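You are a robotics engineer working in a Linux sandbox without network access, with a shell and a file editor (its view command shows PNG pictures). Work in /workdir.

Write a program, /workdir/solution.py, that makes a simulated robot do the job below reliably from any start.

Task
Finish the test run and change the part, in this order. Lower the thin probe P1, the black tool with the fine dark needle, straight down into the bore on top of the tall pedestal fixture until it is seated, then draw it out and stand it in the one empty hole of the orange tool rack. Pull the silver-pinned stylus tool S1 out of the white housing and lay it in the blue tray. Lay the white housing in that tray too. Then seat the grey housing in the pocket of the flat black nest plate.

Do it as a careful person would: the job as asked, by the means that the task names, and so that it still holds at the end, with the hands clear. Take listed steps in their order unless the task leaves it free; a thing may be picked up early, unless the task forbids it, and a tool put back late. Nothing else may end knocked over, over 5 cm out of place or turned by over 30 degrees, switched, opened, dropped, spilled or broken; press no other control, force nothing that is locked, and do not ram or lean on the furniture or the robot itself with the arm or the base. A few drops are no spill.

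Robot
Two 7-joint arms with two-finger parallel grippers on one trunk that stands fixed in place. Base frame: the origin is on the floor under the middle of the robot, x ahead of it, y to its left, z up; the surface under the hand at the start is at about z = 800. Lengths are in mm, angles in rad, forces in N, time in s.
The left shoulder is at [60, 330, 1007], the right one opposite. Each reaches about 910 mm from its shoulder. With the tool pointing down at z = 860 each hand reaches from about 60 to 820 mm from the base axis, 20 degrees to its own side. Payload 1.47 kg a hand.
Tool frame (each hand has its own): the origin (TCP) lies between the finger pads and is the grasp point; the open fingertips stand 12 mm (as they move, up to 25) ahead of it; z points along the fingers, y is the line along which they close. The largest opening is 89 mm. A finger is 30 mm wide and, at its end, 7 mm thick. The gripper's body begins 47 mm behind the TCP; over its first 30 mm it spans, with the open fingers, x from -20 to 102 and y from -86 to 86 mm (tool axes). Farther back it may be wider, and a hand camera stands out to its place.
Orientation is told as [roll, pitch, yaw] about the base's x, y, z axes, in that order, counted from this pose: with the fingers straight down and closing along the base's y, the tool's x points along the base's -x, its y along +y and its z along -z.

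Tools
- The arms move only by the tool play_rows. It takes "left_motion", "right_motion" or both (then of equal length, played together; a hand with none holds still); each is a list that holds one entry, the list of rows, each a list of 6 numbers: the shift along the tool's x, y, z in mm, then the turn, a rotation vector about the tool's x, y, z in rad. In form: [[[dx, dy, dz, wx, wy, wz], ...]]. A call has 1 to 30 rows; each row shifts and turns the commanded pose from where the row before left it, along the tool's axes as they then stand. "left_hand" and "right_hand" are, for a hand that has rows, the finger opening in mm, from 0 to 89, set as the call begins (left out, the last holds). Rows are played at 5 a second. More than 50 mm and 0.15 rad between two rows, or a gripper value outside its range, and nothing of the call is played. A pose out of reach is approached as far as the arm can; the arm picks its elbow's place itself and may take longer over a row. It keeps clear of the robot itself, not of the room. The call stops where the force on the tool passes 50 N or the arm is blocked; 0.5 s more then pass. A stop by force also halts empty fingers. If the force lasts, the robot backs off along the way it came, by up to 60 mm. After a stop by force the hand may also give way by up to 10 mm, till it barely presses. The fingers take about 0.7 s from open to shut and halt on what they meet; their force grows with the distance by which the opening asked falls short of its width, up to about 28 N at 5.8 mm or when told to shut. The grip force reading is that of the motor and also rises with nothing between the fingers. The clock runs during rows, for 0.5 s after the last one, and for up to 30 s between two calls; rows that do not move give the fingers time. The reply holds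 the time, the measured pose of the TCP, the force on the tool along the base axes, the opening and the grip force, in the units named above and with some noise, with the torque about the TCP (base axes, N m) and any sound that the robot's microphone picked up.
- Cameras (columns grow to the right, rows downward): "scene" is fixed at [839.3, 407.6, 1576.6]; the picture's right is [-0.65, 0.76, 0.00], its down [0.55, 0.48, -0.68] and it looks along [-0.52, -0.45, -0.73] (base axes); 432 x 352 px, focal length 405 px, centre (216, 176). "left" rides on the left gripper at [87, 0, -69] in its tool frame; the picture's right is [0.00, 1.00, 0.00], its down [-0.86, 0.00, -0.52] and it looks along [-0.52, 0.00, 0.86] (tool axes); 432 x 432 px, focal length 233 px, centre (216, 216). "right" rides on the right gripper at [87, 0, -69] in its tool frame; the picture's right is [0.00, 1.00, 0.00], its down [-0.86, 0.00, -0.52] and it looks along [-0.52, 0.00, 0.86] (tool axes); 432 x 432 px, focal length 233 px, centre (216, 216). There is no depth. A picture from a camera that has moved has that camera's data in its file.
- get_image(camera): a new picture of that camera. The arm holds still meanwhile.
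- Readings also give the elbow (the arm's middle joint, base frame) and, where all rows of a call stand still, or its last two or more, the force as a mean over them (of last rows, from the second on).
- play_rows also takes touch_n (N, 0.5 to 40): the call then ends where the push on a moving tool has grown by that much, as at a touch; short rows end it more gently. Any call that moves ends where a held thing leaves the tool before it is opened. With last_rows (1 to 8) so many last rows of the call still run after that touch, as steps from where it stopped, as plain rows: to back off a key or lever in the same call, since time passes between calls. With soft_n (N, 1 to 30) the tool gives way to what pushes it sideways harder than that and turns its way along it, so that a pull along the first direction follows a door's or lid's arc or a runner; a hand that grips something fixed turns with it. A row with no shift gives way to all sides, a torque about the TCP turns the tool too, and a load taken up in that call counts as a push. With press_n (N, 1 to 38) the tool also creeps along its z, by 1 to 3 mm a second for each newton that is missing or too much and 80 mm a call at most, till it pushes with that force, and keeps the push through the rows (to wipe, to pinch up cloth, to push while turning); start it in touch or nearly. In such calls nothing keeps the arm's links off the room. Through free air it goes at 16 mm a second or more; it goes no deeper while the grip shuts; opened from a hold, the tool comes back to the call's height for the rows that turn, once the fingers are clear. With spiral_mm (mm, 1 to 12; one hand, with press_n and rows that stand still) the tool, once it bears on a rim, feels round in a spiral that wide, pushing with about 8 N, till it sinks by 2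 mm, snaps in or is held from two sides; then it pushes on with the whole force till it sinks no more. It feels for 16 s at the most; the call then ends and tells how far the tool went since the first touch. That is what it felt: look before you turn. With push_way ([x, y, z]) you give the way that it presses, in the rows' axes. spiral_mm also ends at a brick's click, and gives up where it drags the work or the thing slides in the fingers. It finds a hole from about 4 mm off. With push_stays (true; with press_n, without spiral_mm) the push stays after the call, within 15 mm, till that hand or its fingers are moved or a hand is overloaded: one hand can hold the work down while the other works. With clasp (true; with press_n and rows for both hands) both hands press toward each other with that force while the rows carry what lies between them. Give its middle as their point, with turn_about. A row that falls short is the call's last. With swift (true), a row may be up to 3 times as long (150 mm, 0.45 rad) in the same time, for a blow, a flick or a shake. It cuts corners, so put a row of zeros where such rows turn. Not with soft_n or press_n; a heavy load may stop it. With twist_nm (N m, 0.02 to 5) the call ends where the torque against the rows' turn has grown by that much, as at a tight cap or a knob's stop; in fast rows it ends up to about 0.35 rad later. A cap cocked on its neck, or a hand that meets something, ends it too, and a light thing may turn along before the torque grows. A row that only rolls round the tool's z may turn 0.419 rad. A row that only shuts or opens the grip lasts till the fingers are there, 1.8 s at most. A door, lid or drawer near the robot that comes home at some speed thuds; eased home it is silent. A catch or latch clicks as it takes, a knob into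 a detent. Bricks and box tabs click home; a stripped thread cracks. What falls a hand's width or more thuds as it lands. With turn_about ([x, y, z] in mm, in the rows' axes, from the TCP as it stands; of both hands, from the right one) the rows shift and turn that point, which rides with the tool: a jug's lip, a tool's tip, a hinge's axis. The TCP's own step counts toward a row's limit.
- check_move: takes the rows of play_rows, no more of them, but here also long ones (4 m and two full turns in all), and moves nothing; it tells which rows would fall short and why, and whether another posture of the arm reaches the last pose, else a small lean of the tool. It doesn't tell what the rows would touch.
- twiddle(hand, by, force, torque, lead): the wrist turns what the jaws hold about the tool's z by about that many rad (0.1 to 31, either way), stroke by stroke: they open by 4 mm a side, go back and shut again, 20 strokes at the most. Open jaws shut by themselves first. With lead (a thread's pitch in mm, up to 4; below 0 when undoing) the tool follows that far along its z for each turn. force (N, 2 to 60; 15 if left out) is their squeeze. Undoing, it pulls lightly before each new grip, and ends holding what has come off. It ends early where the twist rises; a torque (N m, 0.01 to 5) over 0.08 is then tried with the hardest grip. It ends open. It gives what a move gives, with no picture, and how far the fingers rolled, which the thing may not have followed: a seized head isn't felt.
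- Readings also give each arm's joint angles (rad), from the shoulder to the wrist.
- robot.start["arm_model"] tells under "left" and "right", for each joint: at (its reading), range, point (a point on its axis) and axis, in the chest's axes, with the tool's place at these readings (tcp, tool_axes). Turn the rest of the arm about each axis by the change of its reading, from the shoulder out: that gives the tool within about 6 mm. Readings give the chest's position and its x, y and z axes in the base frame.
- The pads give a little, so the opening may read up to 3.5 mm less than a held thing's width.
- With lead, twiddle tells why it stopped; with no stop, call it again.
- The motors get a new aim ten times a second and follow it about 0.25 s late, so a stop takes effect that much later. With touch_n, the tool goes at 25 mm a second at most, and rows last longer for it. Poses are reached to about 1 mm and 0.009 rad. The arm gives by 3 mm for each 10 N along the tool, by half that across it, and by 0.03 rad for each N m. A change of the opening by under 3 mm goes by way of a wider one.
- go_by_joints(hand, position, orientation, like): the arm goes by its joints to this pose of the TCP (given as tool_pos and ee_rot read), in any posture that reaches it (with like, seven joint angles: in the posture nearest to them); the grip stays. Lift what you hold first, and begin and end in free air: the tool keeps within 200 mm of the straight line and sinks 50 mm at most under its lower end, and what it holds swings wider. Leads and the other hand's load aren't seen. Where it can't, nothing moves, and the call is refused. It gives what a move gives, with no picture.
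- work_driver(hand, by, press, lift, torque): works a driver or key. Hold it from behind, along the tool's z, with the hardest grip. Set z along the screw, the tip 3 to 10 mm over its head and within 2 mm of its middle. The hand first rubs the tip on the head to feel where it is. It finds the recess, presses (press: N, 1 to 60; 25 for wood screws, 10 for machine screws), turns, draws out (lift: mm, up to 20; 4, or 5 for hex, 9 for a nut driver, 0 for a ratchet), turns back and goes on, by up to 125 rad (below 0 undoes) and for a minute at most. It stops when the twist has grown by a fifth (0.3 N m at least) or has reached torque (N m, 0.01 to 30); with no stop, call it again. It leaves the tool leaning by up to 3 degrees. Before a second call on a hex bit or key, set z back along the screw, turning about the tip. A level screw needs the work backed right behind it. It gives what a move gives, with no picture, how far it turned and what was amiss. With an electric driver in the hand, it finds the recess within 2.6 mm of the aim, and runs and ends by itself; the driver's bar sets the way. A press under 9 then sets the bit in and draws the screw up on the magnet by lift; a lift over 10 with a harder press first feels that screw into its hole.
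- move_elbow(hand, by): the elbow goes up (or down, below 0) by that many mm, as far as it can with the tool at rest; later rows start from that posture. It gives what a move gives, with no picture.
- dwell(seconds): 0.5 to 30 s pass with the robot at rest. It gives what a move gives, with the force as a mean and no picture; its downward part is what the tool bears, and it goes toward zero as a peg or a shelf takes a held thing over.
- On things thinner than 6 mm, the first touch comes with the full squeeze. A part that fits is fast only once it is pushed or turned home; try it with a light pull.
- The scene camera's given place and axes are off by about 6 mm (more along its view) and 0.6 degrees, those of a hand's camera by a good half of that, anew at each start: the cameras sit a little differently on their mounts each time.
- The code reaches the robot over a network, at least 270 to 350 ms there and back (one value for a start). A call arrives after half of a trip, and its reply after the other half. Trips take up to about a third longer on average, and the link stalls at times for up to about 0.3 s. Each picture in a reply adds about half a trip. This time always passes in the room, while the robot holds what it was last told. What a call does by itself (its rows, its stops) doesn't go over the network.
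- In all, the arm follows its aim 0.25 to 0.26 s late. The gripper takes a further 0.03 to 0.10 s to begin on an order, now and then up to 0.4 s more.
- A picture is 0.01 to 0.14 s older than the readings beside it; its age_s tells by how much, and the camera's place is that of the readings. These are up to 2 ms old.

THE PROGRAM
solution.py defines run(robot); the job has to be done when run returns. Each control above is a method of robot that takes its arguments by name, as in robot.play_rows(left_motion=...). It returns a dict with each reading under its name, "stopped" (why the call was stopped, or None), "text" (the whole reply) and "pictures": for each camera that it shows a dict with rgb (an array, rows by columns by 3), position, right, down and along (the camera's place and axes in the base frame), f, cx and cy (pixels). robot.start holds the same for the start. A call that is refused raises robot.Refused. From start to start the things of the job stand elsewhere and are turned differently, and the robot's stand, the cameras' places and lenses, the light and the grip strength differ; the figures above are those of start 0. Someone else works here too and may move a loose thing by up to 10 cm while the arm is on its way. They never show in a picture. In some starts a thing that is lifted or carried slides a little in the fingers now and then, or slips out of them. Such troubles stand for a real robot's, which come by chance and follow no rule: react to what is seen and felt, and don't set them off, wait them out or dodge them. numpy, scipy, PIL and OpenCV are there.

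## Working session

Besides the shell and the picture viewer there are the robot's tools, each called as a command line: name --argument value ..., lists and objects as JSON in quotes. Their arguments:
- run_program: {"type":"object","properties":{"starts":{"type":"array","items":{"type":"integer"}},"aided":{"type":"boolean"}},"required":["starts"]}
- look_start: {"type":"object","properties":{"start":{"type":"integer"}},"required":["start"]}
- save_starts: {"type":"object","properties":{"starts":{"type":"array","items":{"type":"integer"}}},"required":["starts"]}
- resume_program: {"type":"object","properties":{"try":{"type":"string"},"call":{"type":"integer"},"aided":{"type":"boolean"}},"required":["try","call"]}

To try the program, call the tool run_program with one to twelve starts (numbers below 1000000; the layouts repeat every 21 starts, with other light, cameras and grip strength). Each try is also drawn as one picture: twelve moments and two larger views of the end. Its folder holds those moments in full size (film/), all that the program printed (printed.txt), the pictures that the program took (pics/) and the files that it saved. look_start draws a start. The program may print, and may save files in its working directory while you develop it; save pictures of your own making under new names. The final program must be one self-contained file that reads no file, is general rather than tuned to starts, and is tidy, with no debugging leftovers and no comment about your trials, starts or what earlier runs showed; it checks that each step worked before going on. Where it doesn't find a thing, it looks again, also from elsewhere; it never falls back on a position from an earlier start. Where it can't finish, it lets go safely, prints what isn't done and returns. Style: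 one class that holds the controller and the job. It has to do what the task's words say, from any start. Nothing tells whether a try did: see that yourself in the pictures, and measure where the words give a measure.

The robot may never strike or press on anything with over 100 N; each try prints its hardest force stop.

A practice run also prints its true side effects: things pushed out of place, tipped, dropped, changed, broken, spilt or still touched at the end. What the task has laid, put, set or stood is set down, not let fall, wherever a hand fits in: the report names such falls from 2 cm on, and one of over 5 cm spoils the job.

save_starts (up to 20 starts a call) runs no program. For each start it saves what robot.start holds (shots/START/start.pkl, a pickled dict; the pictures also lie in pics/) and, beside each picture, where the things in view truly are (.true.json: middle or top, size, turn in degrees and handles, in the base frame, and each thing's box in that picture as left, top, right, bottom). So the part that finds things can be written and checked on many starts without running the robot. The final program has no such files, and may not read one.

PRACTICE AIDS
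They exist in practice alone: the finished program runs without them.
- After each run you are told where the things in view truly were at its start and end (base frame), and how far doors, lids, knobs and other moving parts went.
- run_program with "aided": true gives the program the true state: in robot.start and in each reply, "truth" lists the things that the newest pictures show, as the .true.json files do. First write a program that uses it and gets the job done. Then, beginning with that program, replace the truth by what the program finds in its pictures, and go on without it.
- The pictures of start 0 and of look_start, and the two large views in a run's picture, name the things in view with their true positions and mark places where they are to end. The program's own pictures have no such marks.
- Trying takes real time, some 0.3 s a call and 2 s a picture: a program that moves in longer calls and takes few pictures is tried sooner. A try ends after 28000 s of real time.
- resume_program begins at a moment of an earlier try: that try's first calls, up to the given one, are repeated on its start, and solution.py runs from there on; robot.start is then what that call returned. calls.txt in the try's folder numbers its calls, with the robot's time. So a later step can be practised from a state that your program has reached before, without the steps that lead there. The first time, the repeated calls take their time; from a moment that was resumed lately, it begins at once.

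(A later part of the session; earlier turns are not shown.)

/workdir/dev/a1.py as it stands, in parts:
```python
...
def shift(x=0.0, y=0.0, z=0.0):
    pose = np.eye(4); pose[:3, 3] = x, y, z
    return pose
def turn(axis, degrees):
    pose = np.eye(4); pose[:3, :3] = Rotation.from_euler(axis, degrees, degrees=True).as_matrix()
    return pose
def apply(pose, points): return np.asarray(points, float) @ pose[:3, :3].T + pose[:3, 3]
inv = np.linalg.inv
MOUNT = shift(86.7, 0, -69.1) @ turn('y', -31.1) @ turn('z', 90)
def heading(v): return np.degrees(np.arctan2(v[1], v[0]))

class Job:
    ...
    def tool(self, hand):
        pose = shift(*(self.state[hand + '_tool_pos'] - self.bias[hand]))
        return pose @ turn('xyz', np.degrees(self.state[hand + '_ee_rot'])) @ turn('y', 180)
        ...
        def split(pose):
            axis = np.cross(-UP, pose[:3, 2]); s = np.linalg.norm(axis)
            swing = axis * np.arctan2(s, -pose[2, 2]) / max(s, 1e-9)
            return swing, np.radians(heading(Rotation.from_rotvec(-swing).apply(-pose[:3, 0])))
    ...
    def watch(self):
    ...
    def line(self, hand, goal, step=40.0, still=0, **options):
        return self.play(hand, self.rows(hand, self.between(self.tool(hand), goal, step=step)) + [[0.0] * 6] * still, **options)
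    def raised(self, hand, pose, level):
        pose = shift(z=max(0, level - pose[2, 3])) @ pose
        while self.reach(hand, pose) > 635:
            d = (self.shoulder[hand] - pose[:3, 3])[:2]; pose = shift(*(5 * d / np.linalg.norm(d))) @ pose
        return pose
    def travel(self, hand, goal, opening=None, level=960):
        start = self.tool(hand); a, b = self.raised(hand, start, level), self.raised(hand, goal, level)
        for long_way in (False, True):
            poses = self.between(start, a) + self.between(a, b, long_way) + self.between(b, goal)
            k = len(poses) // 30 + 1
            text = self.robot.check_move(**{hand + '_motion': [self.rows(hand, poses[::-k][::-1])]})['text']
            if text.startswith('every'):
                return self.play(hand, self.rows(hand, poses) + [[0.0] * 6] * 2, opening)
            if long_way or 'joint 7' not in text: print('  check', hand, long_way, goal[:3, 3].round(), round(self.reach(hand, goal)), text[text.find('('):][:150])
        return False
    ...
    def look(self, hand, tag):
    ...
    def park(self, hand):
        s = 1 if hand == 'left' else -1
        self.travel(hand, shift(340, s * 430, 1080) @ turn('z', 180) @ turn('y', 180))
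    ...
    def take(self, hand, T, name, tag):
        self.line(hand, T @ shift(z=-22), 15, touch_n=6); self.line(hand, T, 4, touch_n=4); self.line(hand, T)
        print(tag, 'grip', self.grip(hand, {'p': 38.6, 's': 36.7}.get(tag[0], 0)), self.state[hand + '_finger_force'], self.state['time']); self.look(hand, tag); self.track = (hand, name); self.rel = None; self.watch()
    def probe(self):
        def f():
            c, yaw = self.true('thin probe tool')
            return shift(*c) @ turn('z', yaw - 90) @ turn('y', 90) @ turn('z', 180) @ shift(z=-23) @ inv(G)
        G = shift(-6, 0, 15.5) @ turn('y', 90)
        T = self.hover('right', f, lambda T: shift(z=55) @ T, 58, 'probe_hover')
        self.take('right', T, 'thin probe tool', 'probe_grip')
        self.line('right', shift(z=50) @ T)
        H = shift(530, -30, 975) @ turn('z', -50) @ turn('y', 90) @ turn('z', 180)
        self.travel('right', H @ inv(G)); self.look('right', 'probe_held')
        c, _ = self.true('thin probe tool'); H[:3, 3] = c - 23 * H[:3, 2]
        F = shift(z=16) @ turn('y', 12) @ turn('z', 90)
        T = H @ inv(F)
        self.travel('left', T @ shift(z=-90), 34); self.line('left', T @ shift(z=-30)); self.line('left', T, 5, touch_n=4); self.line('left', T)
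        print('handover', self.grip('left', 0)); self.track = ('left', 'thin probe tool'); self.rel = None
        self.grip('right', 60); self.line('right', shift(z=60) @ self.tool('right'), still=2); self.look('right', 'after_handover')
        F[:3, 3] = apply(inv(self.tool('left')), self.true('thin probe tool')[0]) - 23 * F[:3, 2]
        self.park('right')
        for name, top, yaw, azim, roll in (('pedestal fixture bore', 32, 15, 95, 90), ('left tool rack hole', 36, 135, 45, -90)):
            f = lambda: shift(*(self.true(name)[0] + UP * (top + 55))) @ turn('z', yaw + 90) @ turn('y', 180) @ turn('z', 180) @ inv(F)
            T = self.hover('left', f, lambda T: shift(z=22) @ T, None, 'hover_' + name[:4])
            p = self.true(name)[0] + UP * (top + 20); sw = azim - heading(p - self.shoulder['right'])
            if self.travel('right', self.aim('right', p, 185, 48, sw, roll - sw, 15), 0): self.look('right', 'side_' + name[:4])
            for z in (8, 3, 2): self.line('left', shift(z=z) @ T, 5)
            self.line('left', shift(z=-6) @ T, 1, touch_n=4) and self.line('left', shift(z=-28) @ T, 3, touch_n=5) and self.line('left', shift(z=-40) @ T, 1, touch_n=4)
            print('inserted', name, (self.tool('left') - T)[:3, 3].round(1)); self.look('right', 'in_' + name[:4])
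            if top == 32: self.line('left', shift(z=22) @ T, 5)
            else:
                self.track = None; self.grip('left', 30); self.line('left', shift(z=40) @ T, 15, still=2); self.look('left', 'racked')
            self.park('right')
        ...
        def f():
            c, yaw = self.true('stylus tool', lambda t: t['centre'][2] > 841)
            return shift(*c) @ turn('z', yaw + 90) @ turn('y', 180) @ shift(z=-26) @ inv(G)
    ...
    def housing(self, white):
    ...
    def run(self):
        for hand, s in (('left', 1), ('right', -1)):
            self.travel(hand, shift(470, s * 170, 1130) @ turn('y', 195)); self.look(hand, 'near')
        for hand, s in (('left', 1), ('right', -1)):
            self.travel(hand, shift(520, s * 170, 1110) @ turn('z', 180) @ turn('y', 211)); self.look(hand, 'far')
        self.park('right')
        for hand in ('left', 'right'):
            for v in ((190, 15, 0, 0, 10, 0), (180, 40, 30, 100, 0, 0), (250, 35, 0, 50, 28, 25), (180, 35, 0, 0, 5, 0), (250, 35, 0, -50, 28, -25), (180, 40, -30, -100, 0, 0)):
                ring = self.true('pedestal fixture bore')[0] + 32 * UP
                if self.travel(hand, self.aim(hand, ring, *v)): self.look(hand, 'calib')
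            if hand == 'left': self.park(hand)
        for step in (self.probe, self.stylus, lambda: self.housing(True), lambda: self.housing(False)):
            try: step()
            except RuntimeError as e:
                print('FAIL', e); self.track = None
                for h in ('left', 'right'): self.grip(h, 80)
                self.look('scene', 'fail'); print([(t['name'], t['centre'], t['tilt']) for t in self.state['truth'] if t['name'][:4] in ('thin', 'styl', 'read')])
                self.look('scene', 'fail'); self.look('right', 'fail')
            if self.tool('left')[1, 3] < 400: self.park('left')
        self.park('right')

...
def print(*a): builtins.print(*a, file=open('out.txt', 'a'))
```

```bash
cd /workdir; cat dev/off.py; cat dev/kin.py; cat dev/mont.py; cat dev/truth.py; nproc; free -g
```

```text
import sys,glob,pickle,time
from PIL import Image
exec(open('/workdir/src/00_head.py').read())
np.set_printoptions(suppress=True,precision=2,linewidth=200)
def campose(k):
    c=shift(*k['position']); c[:3,:3]=np.array([k['right'],k['down'],k['along']]).T; return c
def project(pose,P,f=232.9):
    v=apply(inv(pose),P); return v[...,:2]/v[...,2:]*f+215.5
def samp(im,uv): return cv2.remap(im,uv[...,0].astype(np.float32),uv[...,1].astype(np.float32),cv2.INTER_CUBIC)
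def ring(k,P):
    g=np.arange(-20,20.01,.2);X,Y=np.meshgrid(g,g);C=campose(k)
    rgb=k['rgb'].astype(np.float32)+4; rgb/=np.median(rgb[:250].reshape(-1,3),0)
    red=rgb[...,0]-(rgb[...,1]+rgb[...,2])/2
    red=np.log(rgb[...,0]/np.sqrt(rgb[...,1]*rgb[...,2]))
    im=samp(red,project(C,np.dstack([X,Y,0*X])+P))
    r=np.hypot(X,Y)[62:-62,62:-62];ker=np.exp(-((r-5.2)/1.1)**2).astype(np.float32)
    s=cv2.matchTemplate(im,ker,cv2.TM_CCOEFF_NORMED);j,i=np.unravel_index(s.argmax(),s.shape)
    return project(C,P+[g[i+38],g[j+38],0]),s.max()
def calib(obs,P):
    res=lambda x: np.concatenate([(project(C@nudge(x[3:]),x[:3])-o)/.15 for C,o in obs]+[x[3:6]/3,x[6:]/.35])
    r=least_squares(res,np.r_[P,np.zeros(6)]);return r.x,np.abs(r.fun[:-6]).max()*.15,np.sqrt(np.diag(inv(r.jac.T@r.jac)))
if __name__=='__main__':
  D=[]
  for f in sorted(glob.glob('/workdir/runs/01[25]_*/log.pkl')):
    L=pickle.load(open(f,'rb'));E={}
    for h in HANDS:
        obs=[];qs=[]
        for tag,c,d in L:
            if tag=='calib' and c==h:
                P=np.array([t['top'] for t in d['truth'] if t['name']=='pedestal fixture bore'][0])+[0,0,32]
                o,q=ring(d['pictures'][c],P);obs.append((campose(d['pictures'][c]),o));qs.append(q)
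        x,m,sd=calib(obs,P);E[h]=nudge(x[3:])
        b=np.array([d[h+'_tool_pos']-(campose(d['pictures'][c])@inv(MOUNT))[:3,3] for _,c,d in L if c==h])
        print(f[14:25],h[0],len(obs),'ring',x[:3]-P,'mount',x[3:].round(1),'res %.2f q %.2f'%(m,min(qs)),'bias',b.mean(0).round(1),b.std(0).max().round(1))
    for tag,c,d in L:
        if c!='scene': D.append(dict(run=f[14:-8],tag=tag,hand=c,rgb=d['pictures'][c]['rgb'],pose=campose(d['pictures'][c])@E[c],tool=campose(d['pictures'][c])@inv(MOUNT),truth=d['truth'],state={k:v for k,v in d.items() if k not in('pictures','truth')}))
  print(sd,len(D));pickle.dump(D,open('/workdir/dev/data.pkl','wb'))
import numpy as np, pickle
from scipy.spatial.transform import Rotation as Rot
def fk(m,q,chest=(0,0,1007)):
    R=np.eye(3);t=np.zeros(3)
    for a,p,d in zip(np.array(m['axis']),np.array(m['point']),np.array(q)-m['at']):
        Q=Rot.from_rotvec(a/np.linalg.norm(a)*d).as_matrix()
        t=t+R@(p-Q@p);R=R@Q
    return R@np.array(m['tcp'])+t+chest,R@np.array(m['tool_axes']).T
import sys
from PIL import Image, ImageDraw
# usage: mont.py out cols scale file[:l,t,r,b] ...
out,cols,sc=sys.argv[1],int(sys.argv[2]),float(sys.argv[3])
ims=[]
for f in sys.argv[4:]:
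    box=None
    if ':' in f: f,b=f.split(':'); box=tuple(map(int,b.split(',')))
    im=Image.open(f).convert('RGB')
    if box: im=im.crop(box)
    im=im.resize((int(im.width*sc),int(im.height*sc)),Image.BICUBIC)
    ImageDraw.Draw(im).text((2,2),f.replace('runs/','')[-34:],fill=(255,255,0))
    ims.append(im)
w=max(i.width for i in ims);h=max(i.height for i in ims)
M=Image.new('RGB',(w*min(cols,len(ims)),h*((len(ims)+cols-1)//cols)))
for k,i in enumerate(ims): M.paste(i,(w*(k%cols),h*(k//cols)))
M.save(out)
import json,glob,pickle
def truth(s):
    d={}
    for c in ['scene','left','right']:
        for t in json.load(open(f'/workdir/shots/{s}/pics/000_{c}.true.json'))['things']:
            p=tuple(t.get('centre',t.get('top')))
            d[(t['name'],p)]=t
    return list(d.values())
if __name__=='__main__':
  for s in list(range(23))+[42]:
    st=pickle.load(open(f'/workdir/shots/{s}/start.pkl','rb'))
    print('==',s,st['left_tool_pos'],st['right_tool_pos'],st['chest position'],st['pictures']['scene']['position'])
    for t in sorted(truth(s),key=lambda t:t['name']):
        print('  ',t['name'],[int(x) for x in t.get('centre',t.get('top'))],[int(x) for x in t['size']],int(t['yaw']),t.get('tilt',''),t.get('foot_top_z',''), t.get('handles',''))
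2
               total        used        free      shared  buff/cache   available
Mem:               3           0           2           0           0           3
Swap:              0           0           0
```

View /workdir/start0/pics/000_scene.png

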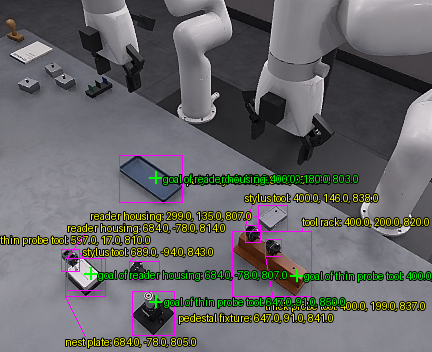

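```bash
cd /workdir; cat > dev/show.py <<'E'
import sys,pickle,numpy as np,cv2
D=pickle.load(open('/workdir/dev/data.pkl','rb'))
def sheet(ims,cols,out='/workdir/dev/v.png'):
    h=max(i.shape[0] for i in ims);w=max(i.shape[1] for i in ims)
    M=np.zeros((h*((len(ims)+cols-1)//cols),w*min(cols,len(ims)),3),np.uint8)
    for k,i in enumerate(ims):
        if i.ndim==2: i=np.dstack([i]*3)
        M[h*(k//cols):h*(k//cols)+i.shape[0],w*(k%cols):w*(k%cols)+i.shape[1]]=i
    cv2.imwrite(out,M[...,::-1])
def lab(im,t):
    im=np.ascontiguousarray(im).copy();cv2.putText(im,t,(2,12),0,.42,(255,255,0),1);return im
if __name__=='__main__':
    run=sys.argv[1];tags=sys.argv[2].split(',')
    sheet([lab(d['rgb'],d['run'][4:]+' '+d['tag']+' '+d['hand'][0]) for d in D if d['run'].endswith(run) and d['tag'] in tags],4)
E
python dev/show.py start1 near,far,probe_hover,probe_grip,probe_held,after_handover,hover_pede,side_pede,hover_left,side_left
python -c "
import pickle,collections
D=pickle.load(open('dev/data.pkl','rb'))
print(collections.Counter(d['run'] for d in D))
print(collections.Counter(d['tag'] for d in D))
for t in D[2]['truth']: print(t)
print(D[2]['state'].keys())
"
```

```text
Counter({'012_start1': 44, '015_start3': 44, '015_start8': 44, '012_start19': 43, '015_start17': 39, '015_start19': 36, '015_start13': 35, '015_start0': 34, '015_start6': 32, '015_start20': 27, '015_start7': 26, '015_start10': 25})
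Counter({'calib': 140, 'near': 24, 'far': 24, 'fail': 20, 'stylus_top': 12, 'stylus_hover': 12, 'stylus_grip': 12, 'white_top': 12, 'grey_top': 12, 'grey_hover': 11, 'grey_grip': 11, 'probe_hover': 9, 'stylus_tray': 9, 'stylus_laid': 9, 'white_hover': 9, 'white_grip': 9, 'probe_grip': 8, 'white_over': 8, 'white_low': 8, 'white_laid': 8, 'grey_over': 7, 'grey_low': 7, 'grey_laid': 7, 'probe_held': 5, 'after_handover': 5, 'hover_pede': 5, 'side_pede': 5, 'in_pede': 5, 'hover_left': 4, 'side_left': 4, 'in_left': 4, 'racked': 4})
{'name': 'thin probe tool', 'centre': [647.0, 17.0, 810.0], 'size': [41.0, 20.0, 64.0], 'yaw': -164.0, 'tilt': 90, 'foot_top_z': [800.0, 820.0]}
{'name': 'pedestal fixture bore', 'top': [697.0, 91.0, 850.0], 'size': [4.0, 4.0], 'yaw': -90.0}
{'name': 'left tool rack hole', 'top': [450.0, 254.0, 804.0], 'size': [5.0, 5.0], 'yaw': -90.0}
{'name': 'stylus tool', 'centre': [739.0, -94.0, 843.0], 'size': [39.0, 21.0, 69.0], 'yaw': -84.0, 'tilt': 0, 'foot_top_z': [809.0, 878.0]}
{'name': 'blue parts tray', 'top': [450.0, -180.0, 803.0], 'size': [160.0, 60.0], 'yaw': -90.0}
{'name': 'reader housing', 'centre': [734.0, -78.0, 814.0], 'size': [62.0, 40.0, 15.0], 'yaw': -90.0, 'tilt': 0, 'foot_top_z': [807.0, 821.0]}
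{'name': 'reader housing', 'centre': [350.0, 183.0, 807.0], 'size': [62.0, 40.0, 15.0], 'yaw': -148.0, 'tilt': 0, 'foot_top_z': [800.0, 814.0]}
{'name': 'nest plate pocket', 'top': [734.0, -78.0, 807.0], 'size': [64.0, 42.0], 'yaw': -90.0}
{'name': 'thick probe tool', 'centre': [450.0, 199.0, 837.0], 'size': [41.0, 20.0, 67.0], 'yaw': -90.0, 'tilt': 1, 'foot_top_z': [803.0, 872.0]}
{'name': 'stylus tool', 'centre': [450.0, 146.0, 838.0], 'size': [39.0, 21.0, 69.0], 'yaw': -90.0, 'tilt': 0, 'foot_top_z': [804.0, 873.0]}
{'name': 'tool rack', 'centre': [450.0, 200.0, 820.0], 'size': [168.0, 60.0, 40.0], 'yaw': -90.0, 'tilt': 0, 'foot_top_z': [800.0, 840.0]}
{'name': 'parts tray', 'centre': [450.0, -180.0, 807.0], 'size': [170.0, 70.0, 14.0], 'yaw': -90.0, 'tilt': 0, 'foot_top_z': [800.0, 814.0]}
{'name': 'pedestal fixture', 'centre': [697.0, 91.0, 841.0], 'size': [61.0, 58.0, 82.0], 'yaw': -90.0, 'tilt': 0, 'foot_top_z': [800.0, 882.0]}
{'name': 'key tool', 'centre': [750.0, 294.0, 850.0], 'size': [43.0, 21.0, 62.0], 'yaw': -90.0, 'tilt': 2, 'foot_top_z': [819.0, 882.0]}
{'name': 'rotary fixture', 'centre': [750.0, 284.0, 820.0], 'size': [73.0, 52.0, 40.0], 'yaw': -90.0, 'tilt': 0, 'foot_top_z': [800.0, 840.0]}
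{'name': 'nest plate', 'centre': [734.0, -78.0, 805.0], 'size': [72.0, 52.0, 9.0], 'yaw': -90.0, 'tilt': 0, 'foot_top_z': [800.0, 809.0]}
dict_keys(['stopped', 'text', 'time', 'left_tool_pos', 'left_ee_rot', 'left_contact_force', 'left_moment', 'left_width', 'left_finger_force', 'left_joint angles', 'left_elbow', 'right_tool_pos', 'right_ee_rot', 'right_contact_force', 'right_moment', 'right_width', 'right_finger_force', 'right_joint angles', 'right_elbow', 'chest position', 'chest axes', 'arm_model', 'left_mean force', 'right_mean force', "left joints allow a turn about the tool's z of", "right joints allow a turn about the tool's z of", 'taken'])
```

View /workdir/dev/v.png

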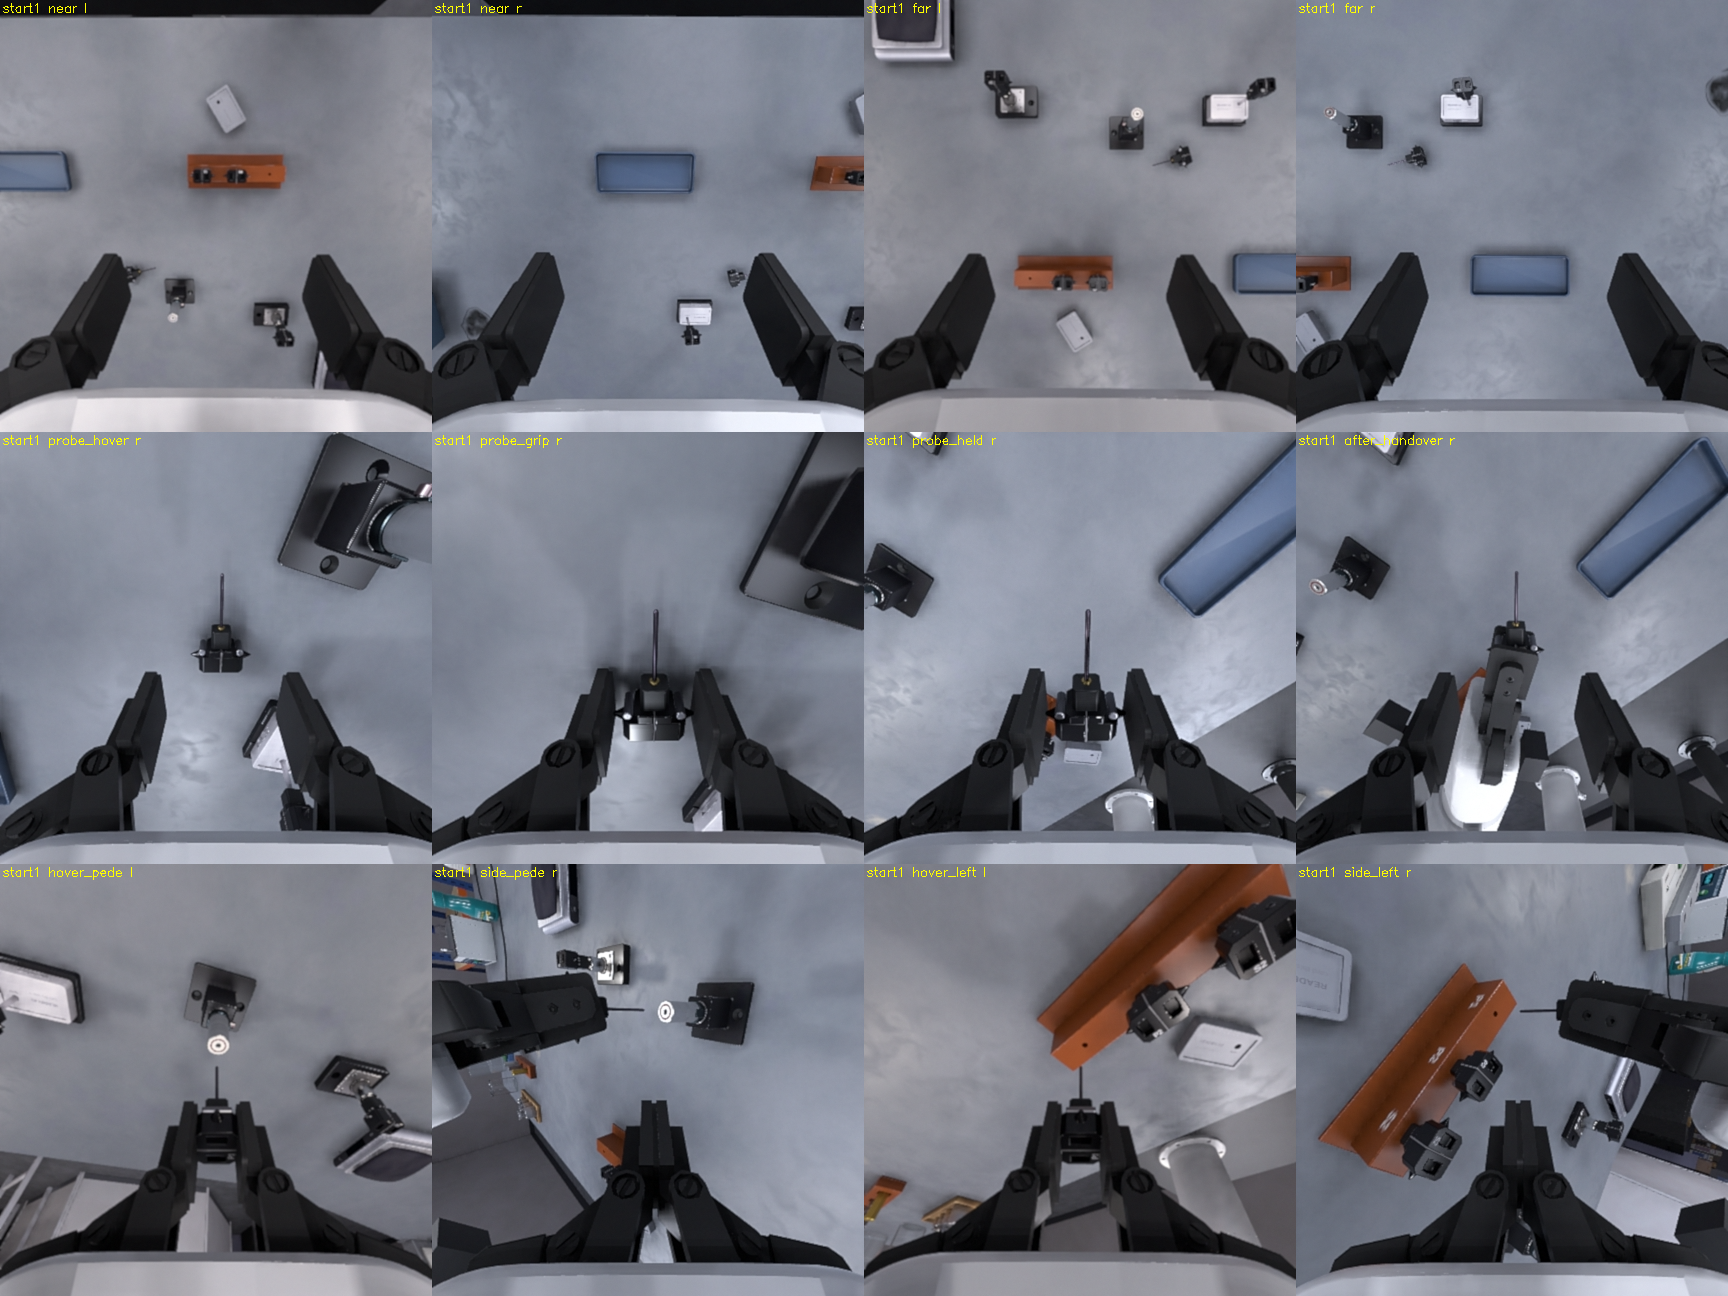

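```bash
cd /workdir; python dev/show.py start3 racked,stylus_top,stylus_hover,stylus_grip,stylus_tray,stylus_laid,white_top,white_hover,white_grip,white_laid,grey_top,grey_hover,grey_grip,grey_over,grey_low,grey_laid
```

```text
(no output)
```

View /workdir/dev/v.png

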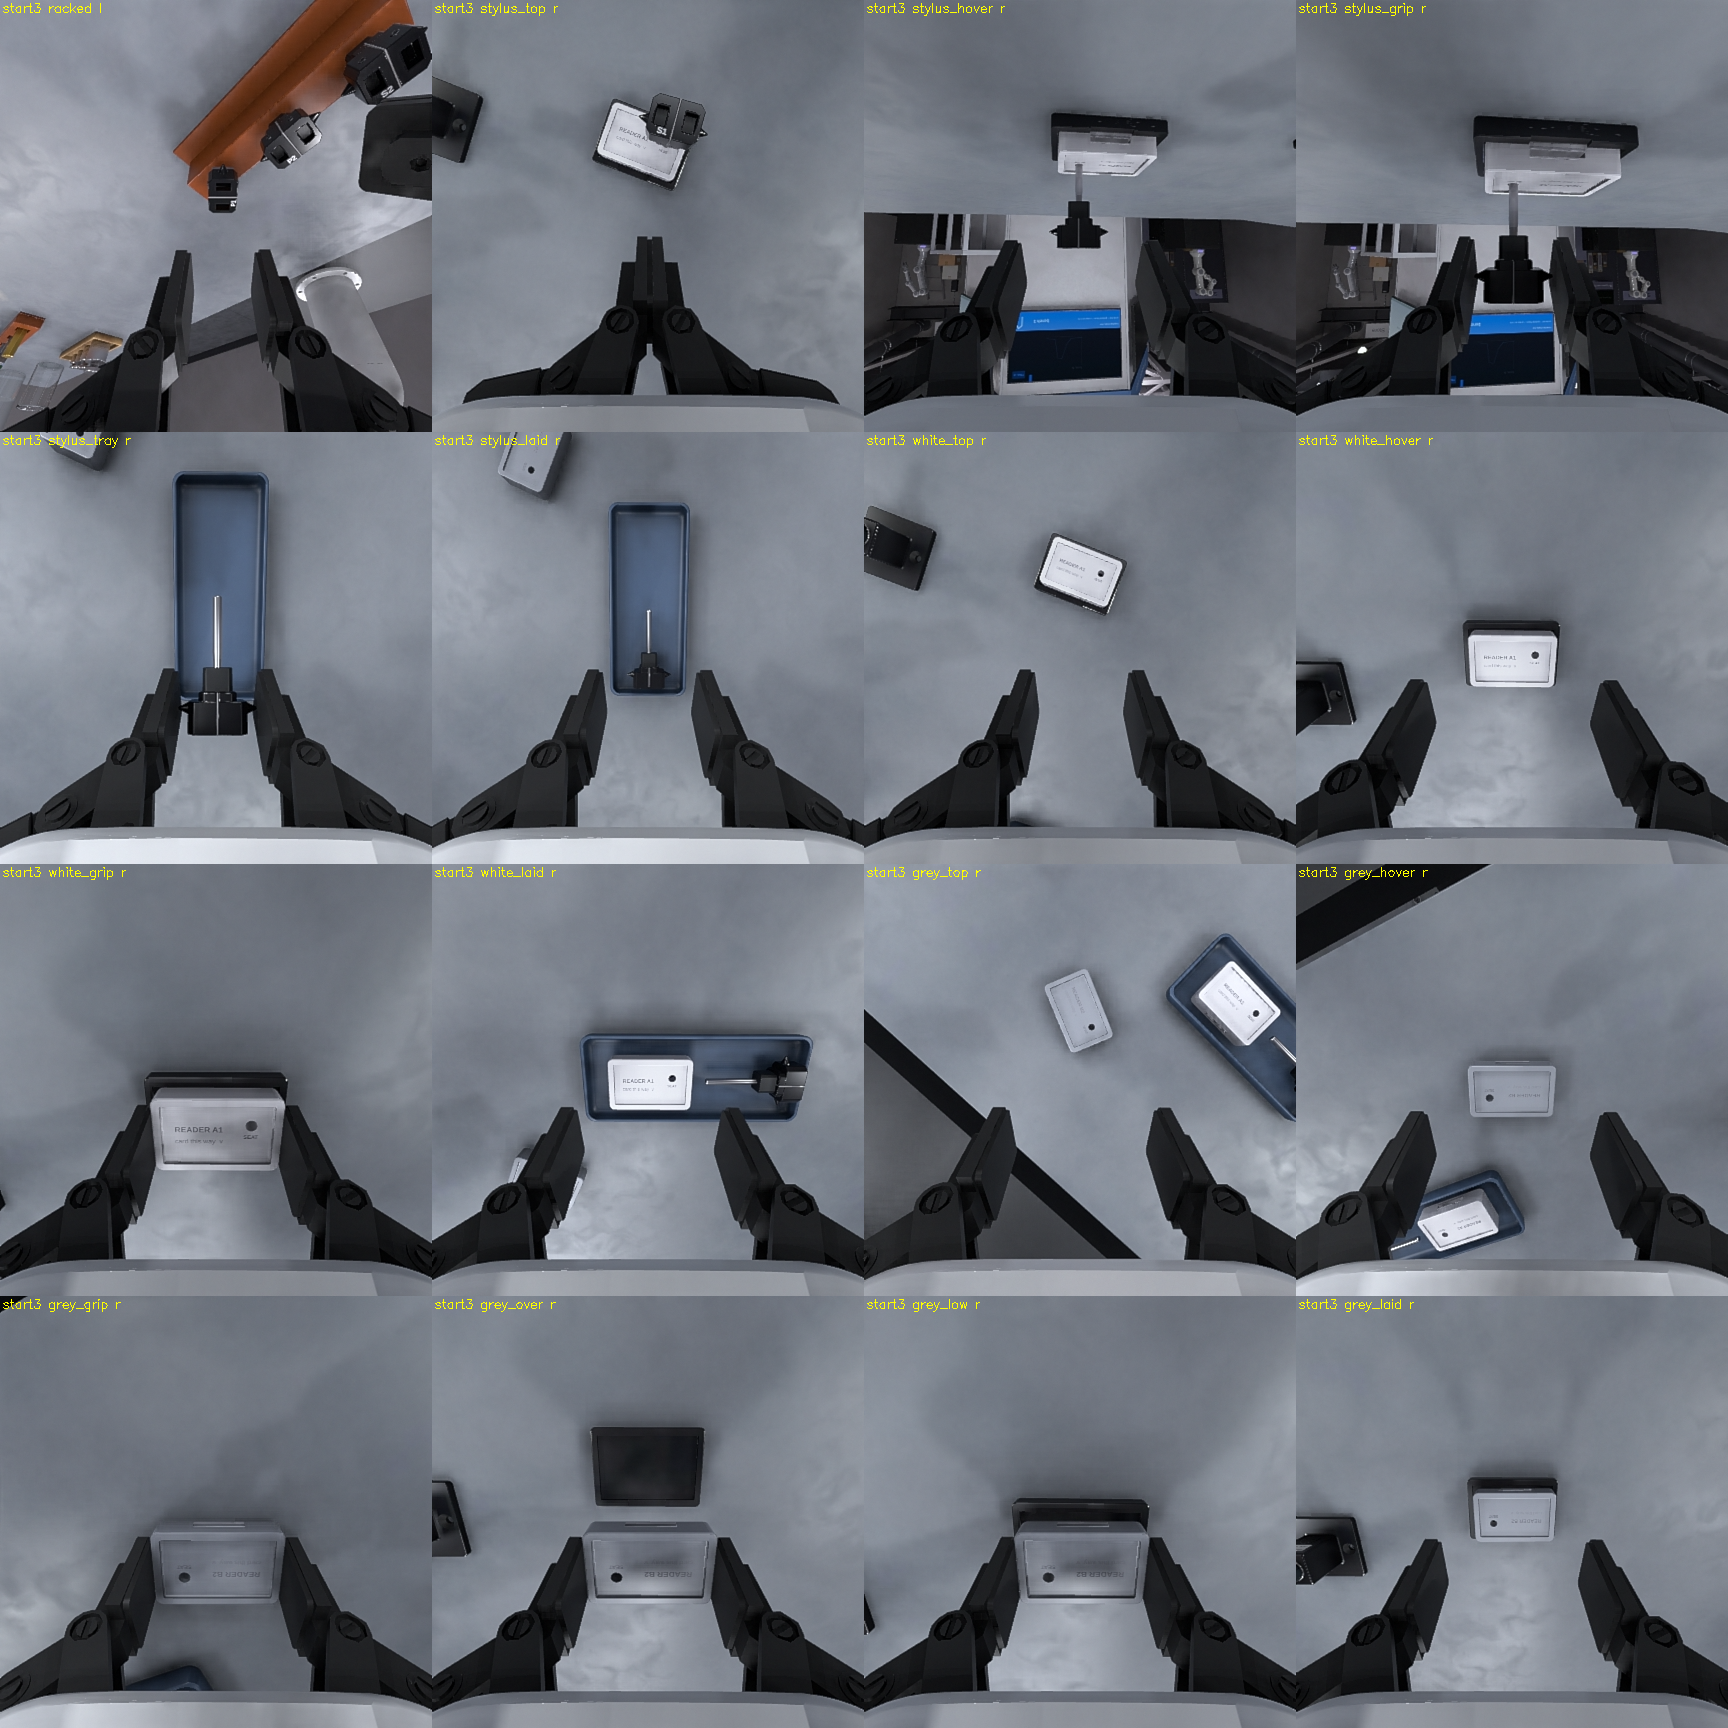

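```bash
cd /workdir; python -c "
import pickle,numpy as np
np.set_printoptions(suppress=True,precision=3,linewidth=200)
s=pickle.load(open('shots/0/start.pkl','rb'))
for h in ('left','right'):
    for k,v in s['arm_model'][h].items(): print(h,k,type(v).__name__,v)
print([ (k,type(v).__name__) for k,v in s.items()])
print({k:v for k,v in s['pictures']['left'].items() if k!='rgb'})
for i in range(23):
    s=pickle.load(open(f'shots/{i}/start.pkl','rb')); print(i,s['chest position'],s['chest axes'][0],[round(s['pictures'][c]['f'],1) for c in s['pictures']],end=' | ')
print()
D=pickle.load(open('dev/data.pkl','rb'))
for d in D:
    if d['run']=='015_start3' and d['tag']!='calib': print(d['tag'],d['hand'][0],d['state'][d['hand']+'_joint angles'],d['state'][d['hand']+'_ee_rot'],d['state']['time'])
"
```

```text
left at list [1.31353, -0.54891, -0.56601, 2.06822, -0.28362, 1.5509, -2.31902]
left range list [[-3.05433, 3.05433], [-2.02458, 2.05949], [-3.05433, 3.05433], [-0.05236, 3.15905], [-3.05433, 3.05433], [-1.65806, 3.10669], [-3.05433, 3.05433]]
left point list [[60.0, 330.0, 0.0], [60.0, 330.0, 0.0], [21.1, 477.8, 250.0], [58.0, 448.5, 273.1], [307.8, 211.1, 340.6], [307.8, 211.1, 340.6], [359.5, 155.4, 243.6]]
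left axis list [[0.0, 0.0, -1.0], [0.9671, 0.2544, 0.0], [0.1328, -0.5046, -0.8531], [0.6999, 0.6572, -0.2798], [-0.6801, 0.7328, 0.0201], [0.733, 0.6803, -0.0001], [0.0001, -0.0001, 1.0]]
left slides list [False, False, False, False, False, False, False]
left tcp list [359.5, 155.4, 93.8]
left tool_axes list [[-1.0, 0.0001, 0.0002], [0.0001, 1.0, 0.0001], [-0.0001, 0.0001, -1.0]]
right at list [1.37619, -0.59987, -0.76044, 2.02092, -0.39985, 1.57987, -2.43508]
right range list [[-3.05433, 3.05433], [-2.02458, 2.05949], [-3.05433, 3.05433], [-0.05236, 3.15905], [-3.05433, 3.05433], [-1.65806, 3.10669], [-3.05433, 3.05433]]
right point list [[60.0, -330.0, 0.0], [60.0, -330.0, 0.0], [28.0, -492.3, 241.8], [69.6, -468.5, 263.3], [349.2, -269.5, 337.9], [349.2, -269.5, 337.9], [407.0, -220.2, 240.9]]
right axis list [[0.0, 0.0, 1.0], [-0.9811, 0.1934, 0.0], [-0.1092, -0.5539, 0.8254], [-0.6008, 0.6983, 0.3891], [0.7606, 0.6492, 0.0092], [-0.6492, 0.7606, -0.0002], [0.0002, -0.0001, -1.0]]
right slides list [False, False, False, False, False, False, False]
right tcp list [407.0, -220.2, 91.1]
right tool_axes list [[-1.0, 0.0001, -0.0002], [0.0001, 1.0, -0.0001], [0.0002, -0.0001, -1.0]]
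[('stopped', 'NoneType'), ('text', 'str'), ('time', 'float'), ('left_tool_pos', 'list'), ('left_ee_rot', 'list'), ('left_contact_force', 'list'), ('left_moment', 'list'), ('left_width', 'float'), ('left_finger_force', 'float'), ('left_joint angles', 'list'), ('left_elbow', 'list'), ('right_tool_pos', 'list'), ('right_ee_rot', 'list'), ('right_contact_force', 'list'), ('right_moment', 'list'), ('right_width', 'float'), ('right_finger_force', 'float'), ('right_joint angles', 'list'), ('right_elbow', 'list'), ('chest position', 'list'), ('chest axes', 'list'), ('pictures', 'dict'), ('arm_model', 'dict')]
{'position': array([ 272.9,  155.8, 1169.1]), 'right': array([-0.001,  1.   ,  0.001]), 'down': array([0.856, 0.001, 0.516]), 'along': array([ 0.516,  0.001, -0.856]), 'f': 232.9, 'cx': 216.0, 'cy': 216.0, 'age_s': 0.04}
0 [0.0, 0.1, 1007.1] [1.0, -0.0002, 0.0] [404.9, 232.9, 232.9] | 1 [-0.2, -0.0, 1007.1] [1.0, -0.0002, 0.0] [425.9, 232.9, 232.9] | 2 [0.0, -0.2, 1006.9] [1.0, -0.0002, 0.0] [406.6, 232.9, 232.9] | 3 [0.0, -0.2, 1007.1] [1.0, -0.0002, 0.0] [483.6, 232.9, 232.9] | 4 [-0.0, 0.1, 1007.1] [1.0, -0.0002, 0.0] [468.4, 232.9, 232.9] | 5 [-0.0, 0.0, 1006.9] [1.0, -0.0002, 0.0] [483.6, 232.9, 232.9] | 6 [-0.1, 0.0, 1007.0] [1.0, 0.0, 0.0] [373.7, 232.9, 232.9] | 7 [-0.1, -0.2, 1006.9] [1.0, -0.0002, 0.0] [483.6, 232.9, 232.9] | 8 [0.1, -0.2, 1007.1] [1.0, -0.0002, 0.0] [438.6, 232.9, 232.9] | 9 [0.1, -0.1, 1006.9] [1.0, 0.0, 0.0] [424.4, 232.9, 232.9] | 10 [0.0, 0.1, 1007.0] [1.0, -0.0002, 0.0] [388.1, 232.9, 232.9] | 11 [-0.0, 0.2, 1006.9] [1.0, 0.0, 0.0] [483.6, 232.9, 232.9] | 12 [0.1, 0.1, 1007.1] [1.0, -0.0002, 0.0] [483.6, 232.9, 232.9] | 13 [0.1, 0.1, 1007.0] [1.0, -0.0002, 0.0] [449.8, 232.9, 232.9] | 14 [0.1, 0.1, 1007.1] [1.0, -0.0002, 0.0] [429.9, 232.9,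 232.9] | 15 [0.1, 0.1, 1006.9] [1.0, -0.0002, 0.0] [472.2, 232.9, 232.9] | 16 [0.1, -0.0, 1007.1] [1.0, -0.0002, 0.0] [483.6, 232.9, 232.9] | 17 [-0.0, -0.1, 1006.8] [1.0, -0.0002, 0.0] [384.0, 232.9, 232.9] | 18 [-0.0, 0.0, 1007.0] [1.0, -0.0002, 0.0] [427.5, 232.9, 232.9] | 19 [-0.0, -0.1, 1006.9] [1.0, -0.0002, 0.0] [483.6, 232.9, 232.9] | 20 [0.0, -0.0, 1007.1] [1.0, -0.0002, 0.0] [483.6, 232.9, 232.9] | 21 [0.1, 0.1, 1007.0] [1.0, 0.0, 0.0] [483.4, 232.9, 232.9] | 22 [-0.0, -0.0, 1006.9] [1.0, 0.0, 0.0] [483.6, 232.9, 232.9] | 
near l [0.78, 0.138, -0.513, 1.389, 0.143, 1.883, -2.857] [-0.004, 0.26, -0.005] 2.4
near r [1.059, 0.188, -0.857, 1.381, 0.202, 1.888, -2.908] [0.002, 0.258, 0.0] 5.4
far l [0.597, -0.342, -0.164, 2.168, -0.368, 0.845, 0.614] [0.0, 0.538, -3.136] 14.6
far r [0.859, -0.379, -0.382, 2.168, -0.485, 0.887, 0.695] [-0.002, 0.536, 3.142] 23.5
probe_hover r [0.086, 1.016, 0.86, 1.018, -0.714, 1.379, -1.047] [-0.003, 0.0, -1.292] 91.4
probe_grip r [0.066, 1.058, 0.829, 1.1, -0.735, 1.267, -1.026] [-0.003, 0.002, -1.29] 98.2
probe_held r [0.063, 0.326, 0.586, 1.62, -0.19, 1.253, 1.55] [0.0, 0.002, 2.276] 105.8
after_handover r [0.082, 0.312, 0.581, 1.463, -0.175, 1.419, 1.541] [0.002, 0.002, 2.269] 121.0
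hover_pede l [0.086, 0.665, 0.499, 1.194, -0.473, 1.22, -2.269] [0.004, -0.21, 0.267] 136.2
side_pede r [0.162, 0.419, 0.276, 1.765, 1.035, 0.641, -0.347] [-0.857, 0.189, 3.023] 141.7
in_pede r [0.162, 0.419, 0.276, 1.766, 1.035, 0.639, -0.347] [-0.857, 0.191, 3.023] 153.7
hover_left l [-0.049, -0.049, 0.298, 2.166, -0.101, 1.211, -0.492] [0.002, -0.215, 2.358] 167.3
side_left r [-0.037, 0.497, 1.1, 2.194, 0.773, -0.241, -2.513] [0.86, 0.192, -0.574] 175.4
in_left r [-0.038, 0.497, 1.1, 2.196, 0.773, -0.241, -2.513] [0.86, 0.192, -0.574] 187.9
racked l [-0.042, -0.072, 0.29, 2.142, -0.094, 1.253, -0.501] [0.0, -0.213, 2.358] 192.0
stylus_top r [-1.944, -0.583, 2.201, 1.88, 0.857, 0.562, -0.571] [0.002, 0.454, -2.782] 207.0
stylus_hover r [-2.131, -0.581, 2.438, 2.072, -0.11, -0.225, -2.574] [0.001, -0.876, 0.103] 214.4
stylus_grip r [-2.29, -0.702, 2.557, 1.913, -0.147, -0.218, -2.543] [0.002, -0.876, 0.103] 221.1
stylus_tray r [-2.44, 0.185, 2.456, 2.464, 0.435, 0.855, -1.841] [0.004, 0.44, -1.569] 229.8
stylus_laid r [-2.382, 0.246, 2.423, 2.414, 0.346, 0.925, -1.73] [-0.005, 0.436, -1.571] 238.5
white_top r [-2.271, -0.354, 2.601, 1.946, 0.384, 0.452, -0.267] [-0.004, 0.459, -2.786] 243.3
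white_hover r [-2.44, -0.874, 2.594, 1.136, 0.394, 1.033, 0.194] [0.0, 0.211, -3.14] 246.9
white_grip r [-2.423, -0.941, 2.592, 1.197, 0.442, 0.925, 0.176] [0.004, 0.208, 3.139] 254.7
white_over r [-1.95, 0.246, 2.461, 2.592, -0.454, 0.602, 0.869] [-0.005, 0.208, -3.14] 260.8
white_low r [-1.881, 0.024, 2.339, 2.555, -0.257, 0.426, 0.679] [-0.005, 0.21, -3.141] 263.9
white_laid r [-1.862, 0.225, 2.351, 2.48, -0.426, 0.681, 0.803] [0.007, 0.209, -3.14] 269.4
grey_top r [-1.939, 0.929, 2.571, 2.981, -0.764, 0.651, 0.515] [-0.002, 0.453, -2.387] 273.6
grey_hover r [-0.867, 0.855, 1.693, 2.285, -0.709, 1.164, -1.47] [0.007, 0.211, -0.415] 279.9
grey_grip r [-0.784, 0.867, 1.513, 2.334, -0.81, 1.03, -1.452] [0.004, 0.211, -0.415] 287.6
grey_over r [-0.086, 0.792, 0.709, 1.384, -0.691, 1.004, 0.768] [0.003, 0.207, 3.138] 296.7
grey_low r [-0.012, 0.951, 0.649, 1.203, -0.719, 0.995, 0.716] [-0.002, 0.216, -3.138] 299.8
grey_laid r [0.009, 0.89, 0.665, 1.101, -0.646, 1.138, 0.663] [-0.005, 0.206, 3.135] 306.1
```

```bash
cd /workdir; python - <<'E'
s=open('dev/a1.py').read()
s=s.replace("import numpy as np, pickle","import numpy as np, pickle, cv2, time\nfrom scipy.optimize import least_squares")
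s=s.replace("    def travel(self","""    def forward(self, hand, angles):
        arm = self.robot.start['arm_model'][hand]; pose = shift(*self.robot.start['chest position'])
        for point, axis, angle in zip(np.array(arm['point']), np.array(arm['axis']), angles - arm['at']):
            R = np.eye(4); R[:3, :3] = cv2.Rodrigues(axis * angle)[0]; R[:3, 3] = point - R[:3, :3] @ point
            pose = pose @ R
        tcp = shift(*arm['tcp']); tcp[:3, :3] = np.transpose(arm['tool_axes'])
        return pose @ tcp
    def posture(self, hand, pose):
        s = 1 if hand == 'right' else -1
        seed = np.array([s * np.radians(heading(apply(pose, (0, 0, -247)) - self.shoulder[hand])), 0.2, 0.2, 1.7, 0, 1.2, 0])
        seed[6] = -s * np.radians(heading(self.forward(hand, seed)[:3, :3].T @ pose[:3, 0])) * -1
        low, high = np.array(self.robot.start['arm_model'][hand]['range']).T + [[0.1], [-0.1]]
        low[6], high[6] = -7, 7; seed = np.clip(seed, low + .01, high - .01)
        def misfit(q):
            d = inv(self.forward(hand, q)) @ pose
            return np.r_[d[:3, 3], 300 * cv2.Rodrigues(d[:3, :3])[0].ravel(), (q - seed)[[2, 4]] * 3]
        t = time.time(); f = least_squares(misfit, seed, bounds=(low, high), max_nfev=40, ftol=1e-2); q = f.x
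        q[6] = (q[6] + np.pi) % (2 * np.pi) - np.pi
        print('  ik', hand, q.round(2), 'seed7 %.1f err %.1f n %d t %.3f' % (seed[6], np.linalg.norm(f.fun[:6]), f.nfev, time.time() - t))
        return q if np.linalg.norm(f.fun[:6]) < 2 and abs(q[6]) < 3.0 else None
    def travel(self, hand, goal, opening=None, level=1000):
        start = self.tool(hand); a, b = self.raised(hand, start, level), self.raised(hand, goal, level)
        q = self.posture(hand, b)
        if q is None: return False
        self.line(hand, a, opening=opening)
        try:
            t = self.state['time']; r = time.time()
            self.state.update(self.robot.go_by_joints(hand=hand, position=b[:3, 3].tolist(), orientation=Rotation.from_matrix((b @ turn('y', 180))[:3, :3]).as_euler('xyz').tolist(), like=q.tolist()))
            print('  went', round(self.state['time'] - t, 1), round(time.time() - r, 1), (self.tool(hand) - b)[:3, 3].round(1), (self.state[hand + '_joint angles'] - q).round(2), self.state['stopped']); self.watch()
        except self.robot.Refused as e:
            print('  refused', e); return self.travel2(hand, goal, opening)
        return self.line(hand, goal, still=2)
    def travel2(self""")
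s=s.replace("G = shift(-6, 0, 15.5) @ turn('y', 90)","G = shift(-25.5, 0, 17) @ turn('y', 90)").replace("lambda T: shift(z=55) @ T, 58,","lambda T: shift(z=55) @ T, 34,")
s=s.replace("{'p': 38.6,","{'p': 0,").replace("F = shift(z=16)","F = shift(z=19)")
a=s.index("        for hand in ('left', 'right'):\n            for v in"); b=s.index("        for step in")
s=s[:a]+"""        if self.robot.start['left_tool_pos'][0] == 359.4:
            for yaw, w in ((180, 89), (180, 20), (90, 89), (90, 20)):
                self.travel('right', shift(480, -60, 980) @ turn('z', yaw) @ turn('y', 180), w)
                self.travel('left', shift(480, 200, 1060) @ turn('z', -90) @ turn('y', 100) @ turn('z', -90) @ inv(MOUNT), 89); self.look('left', 'hand')
            self.park('right')
        self.park('left')
"""+s[b:]
s=s.replace("(self.probe, self.stylus, lambda: self.housing(True), lambda: self.housing(False))","(self.probe, self.stylus)")
open('dev/a2.py','w').write(s)
E
cp dev/a2.py solution.py
```

```text
(no output)
```

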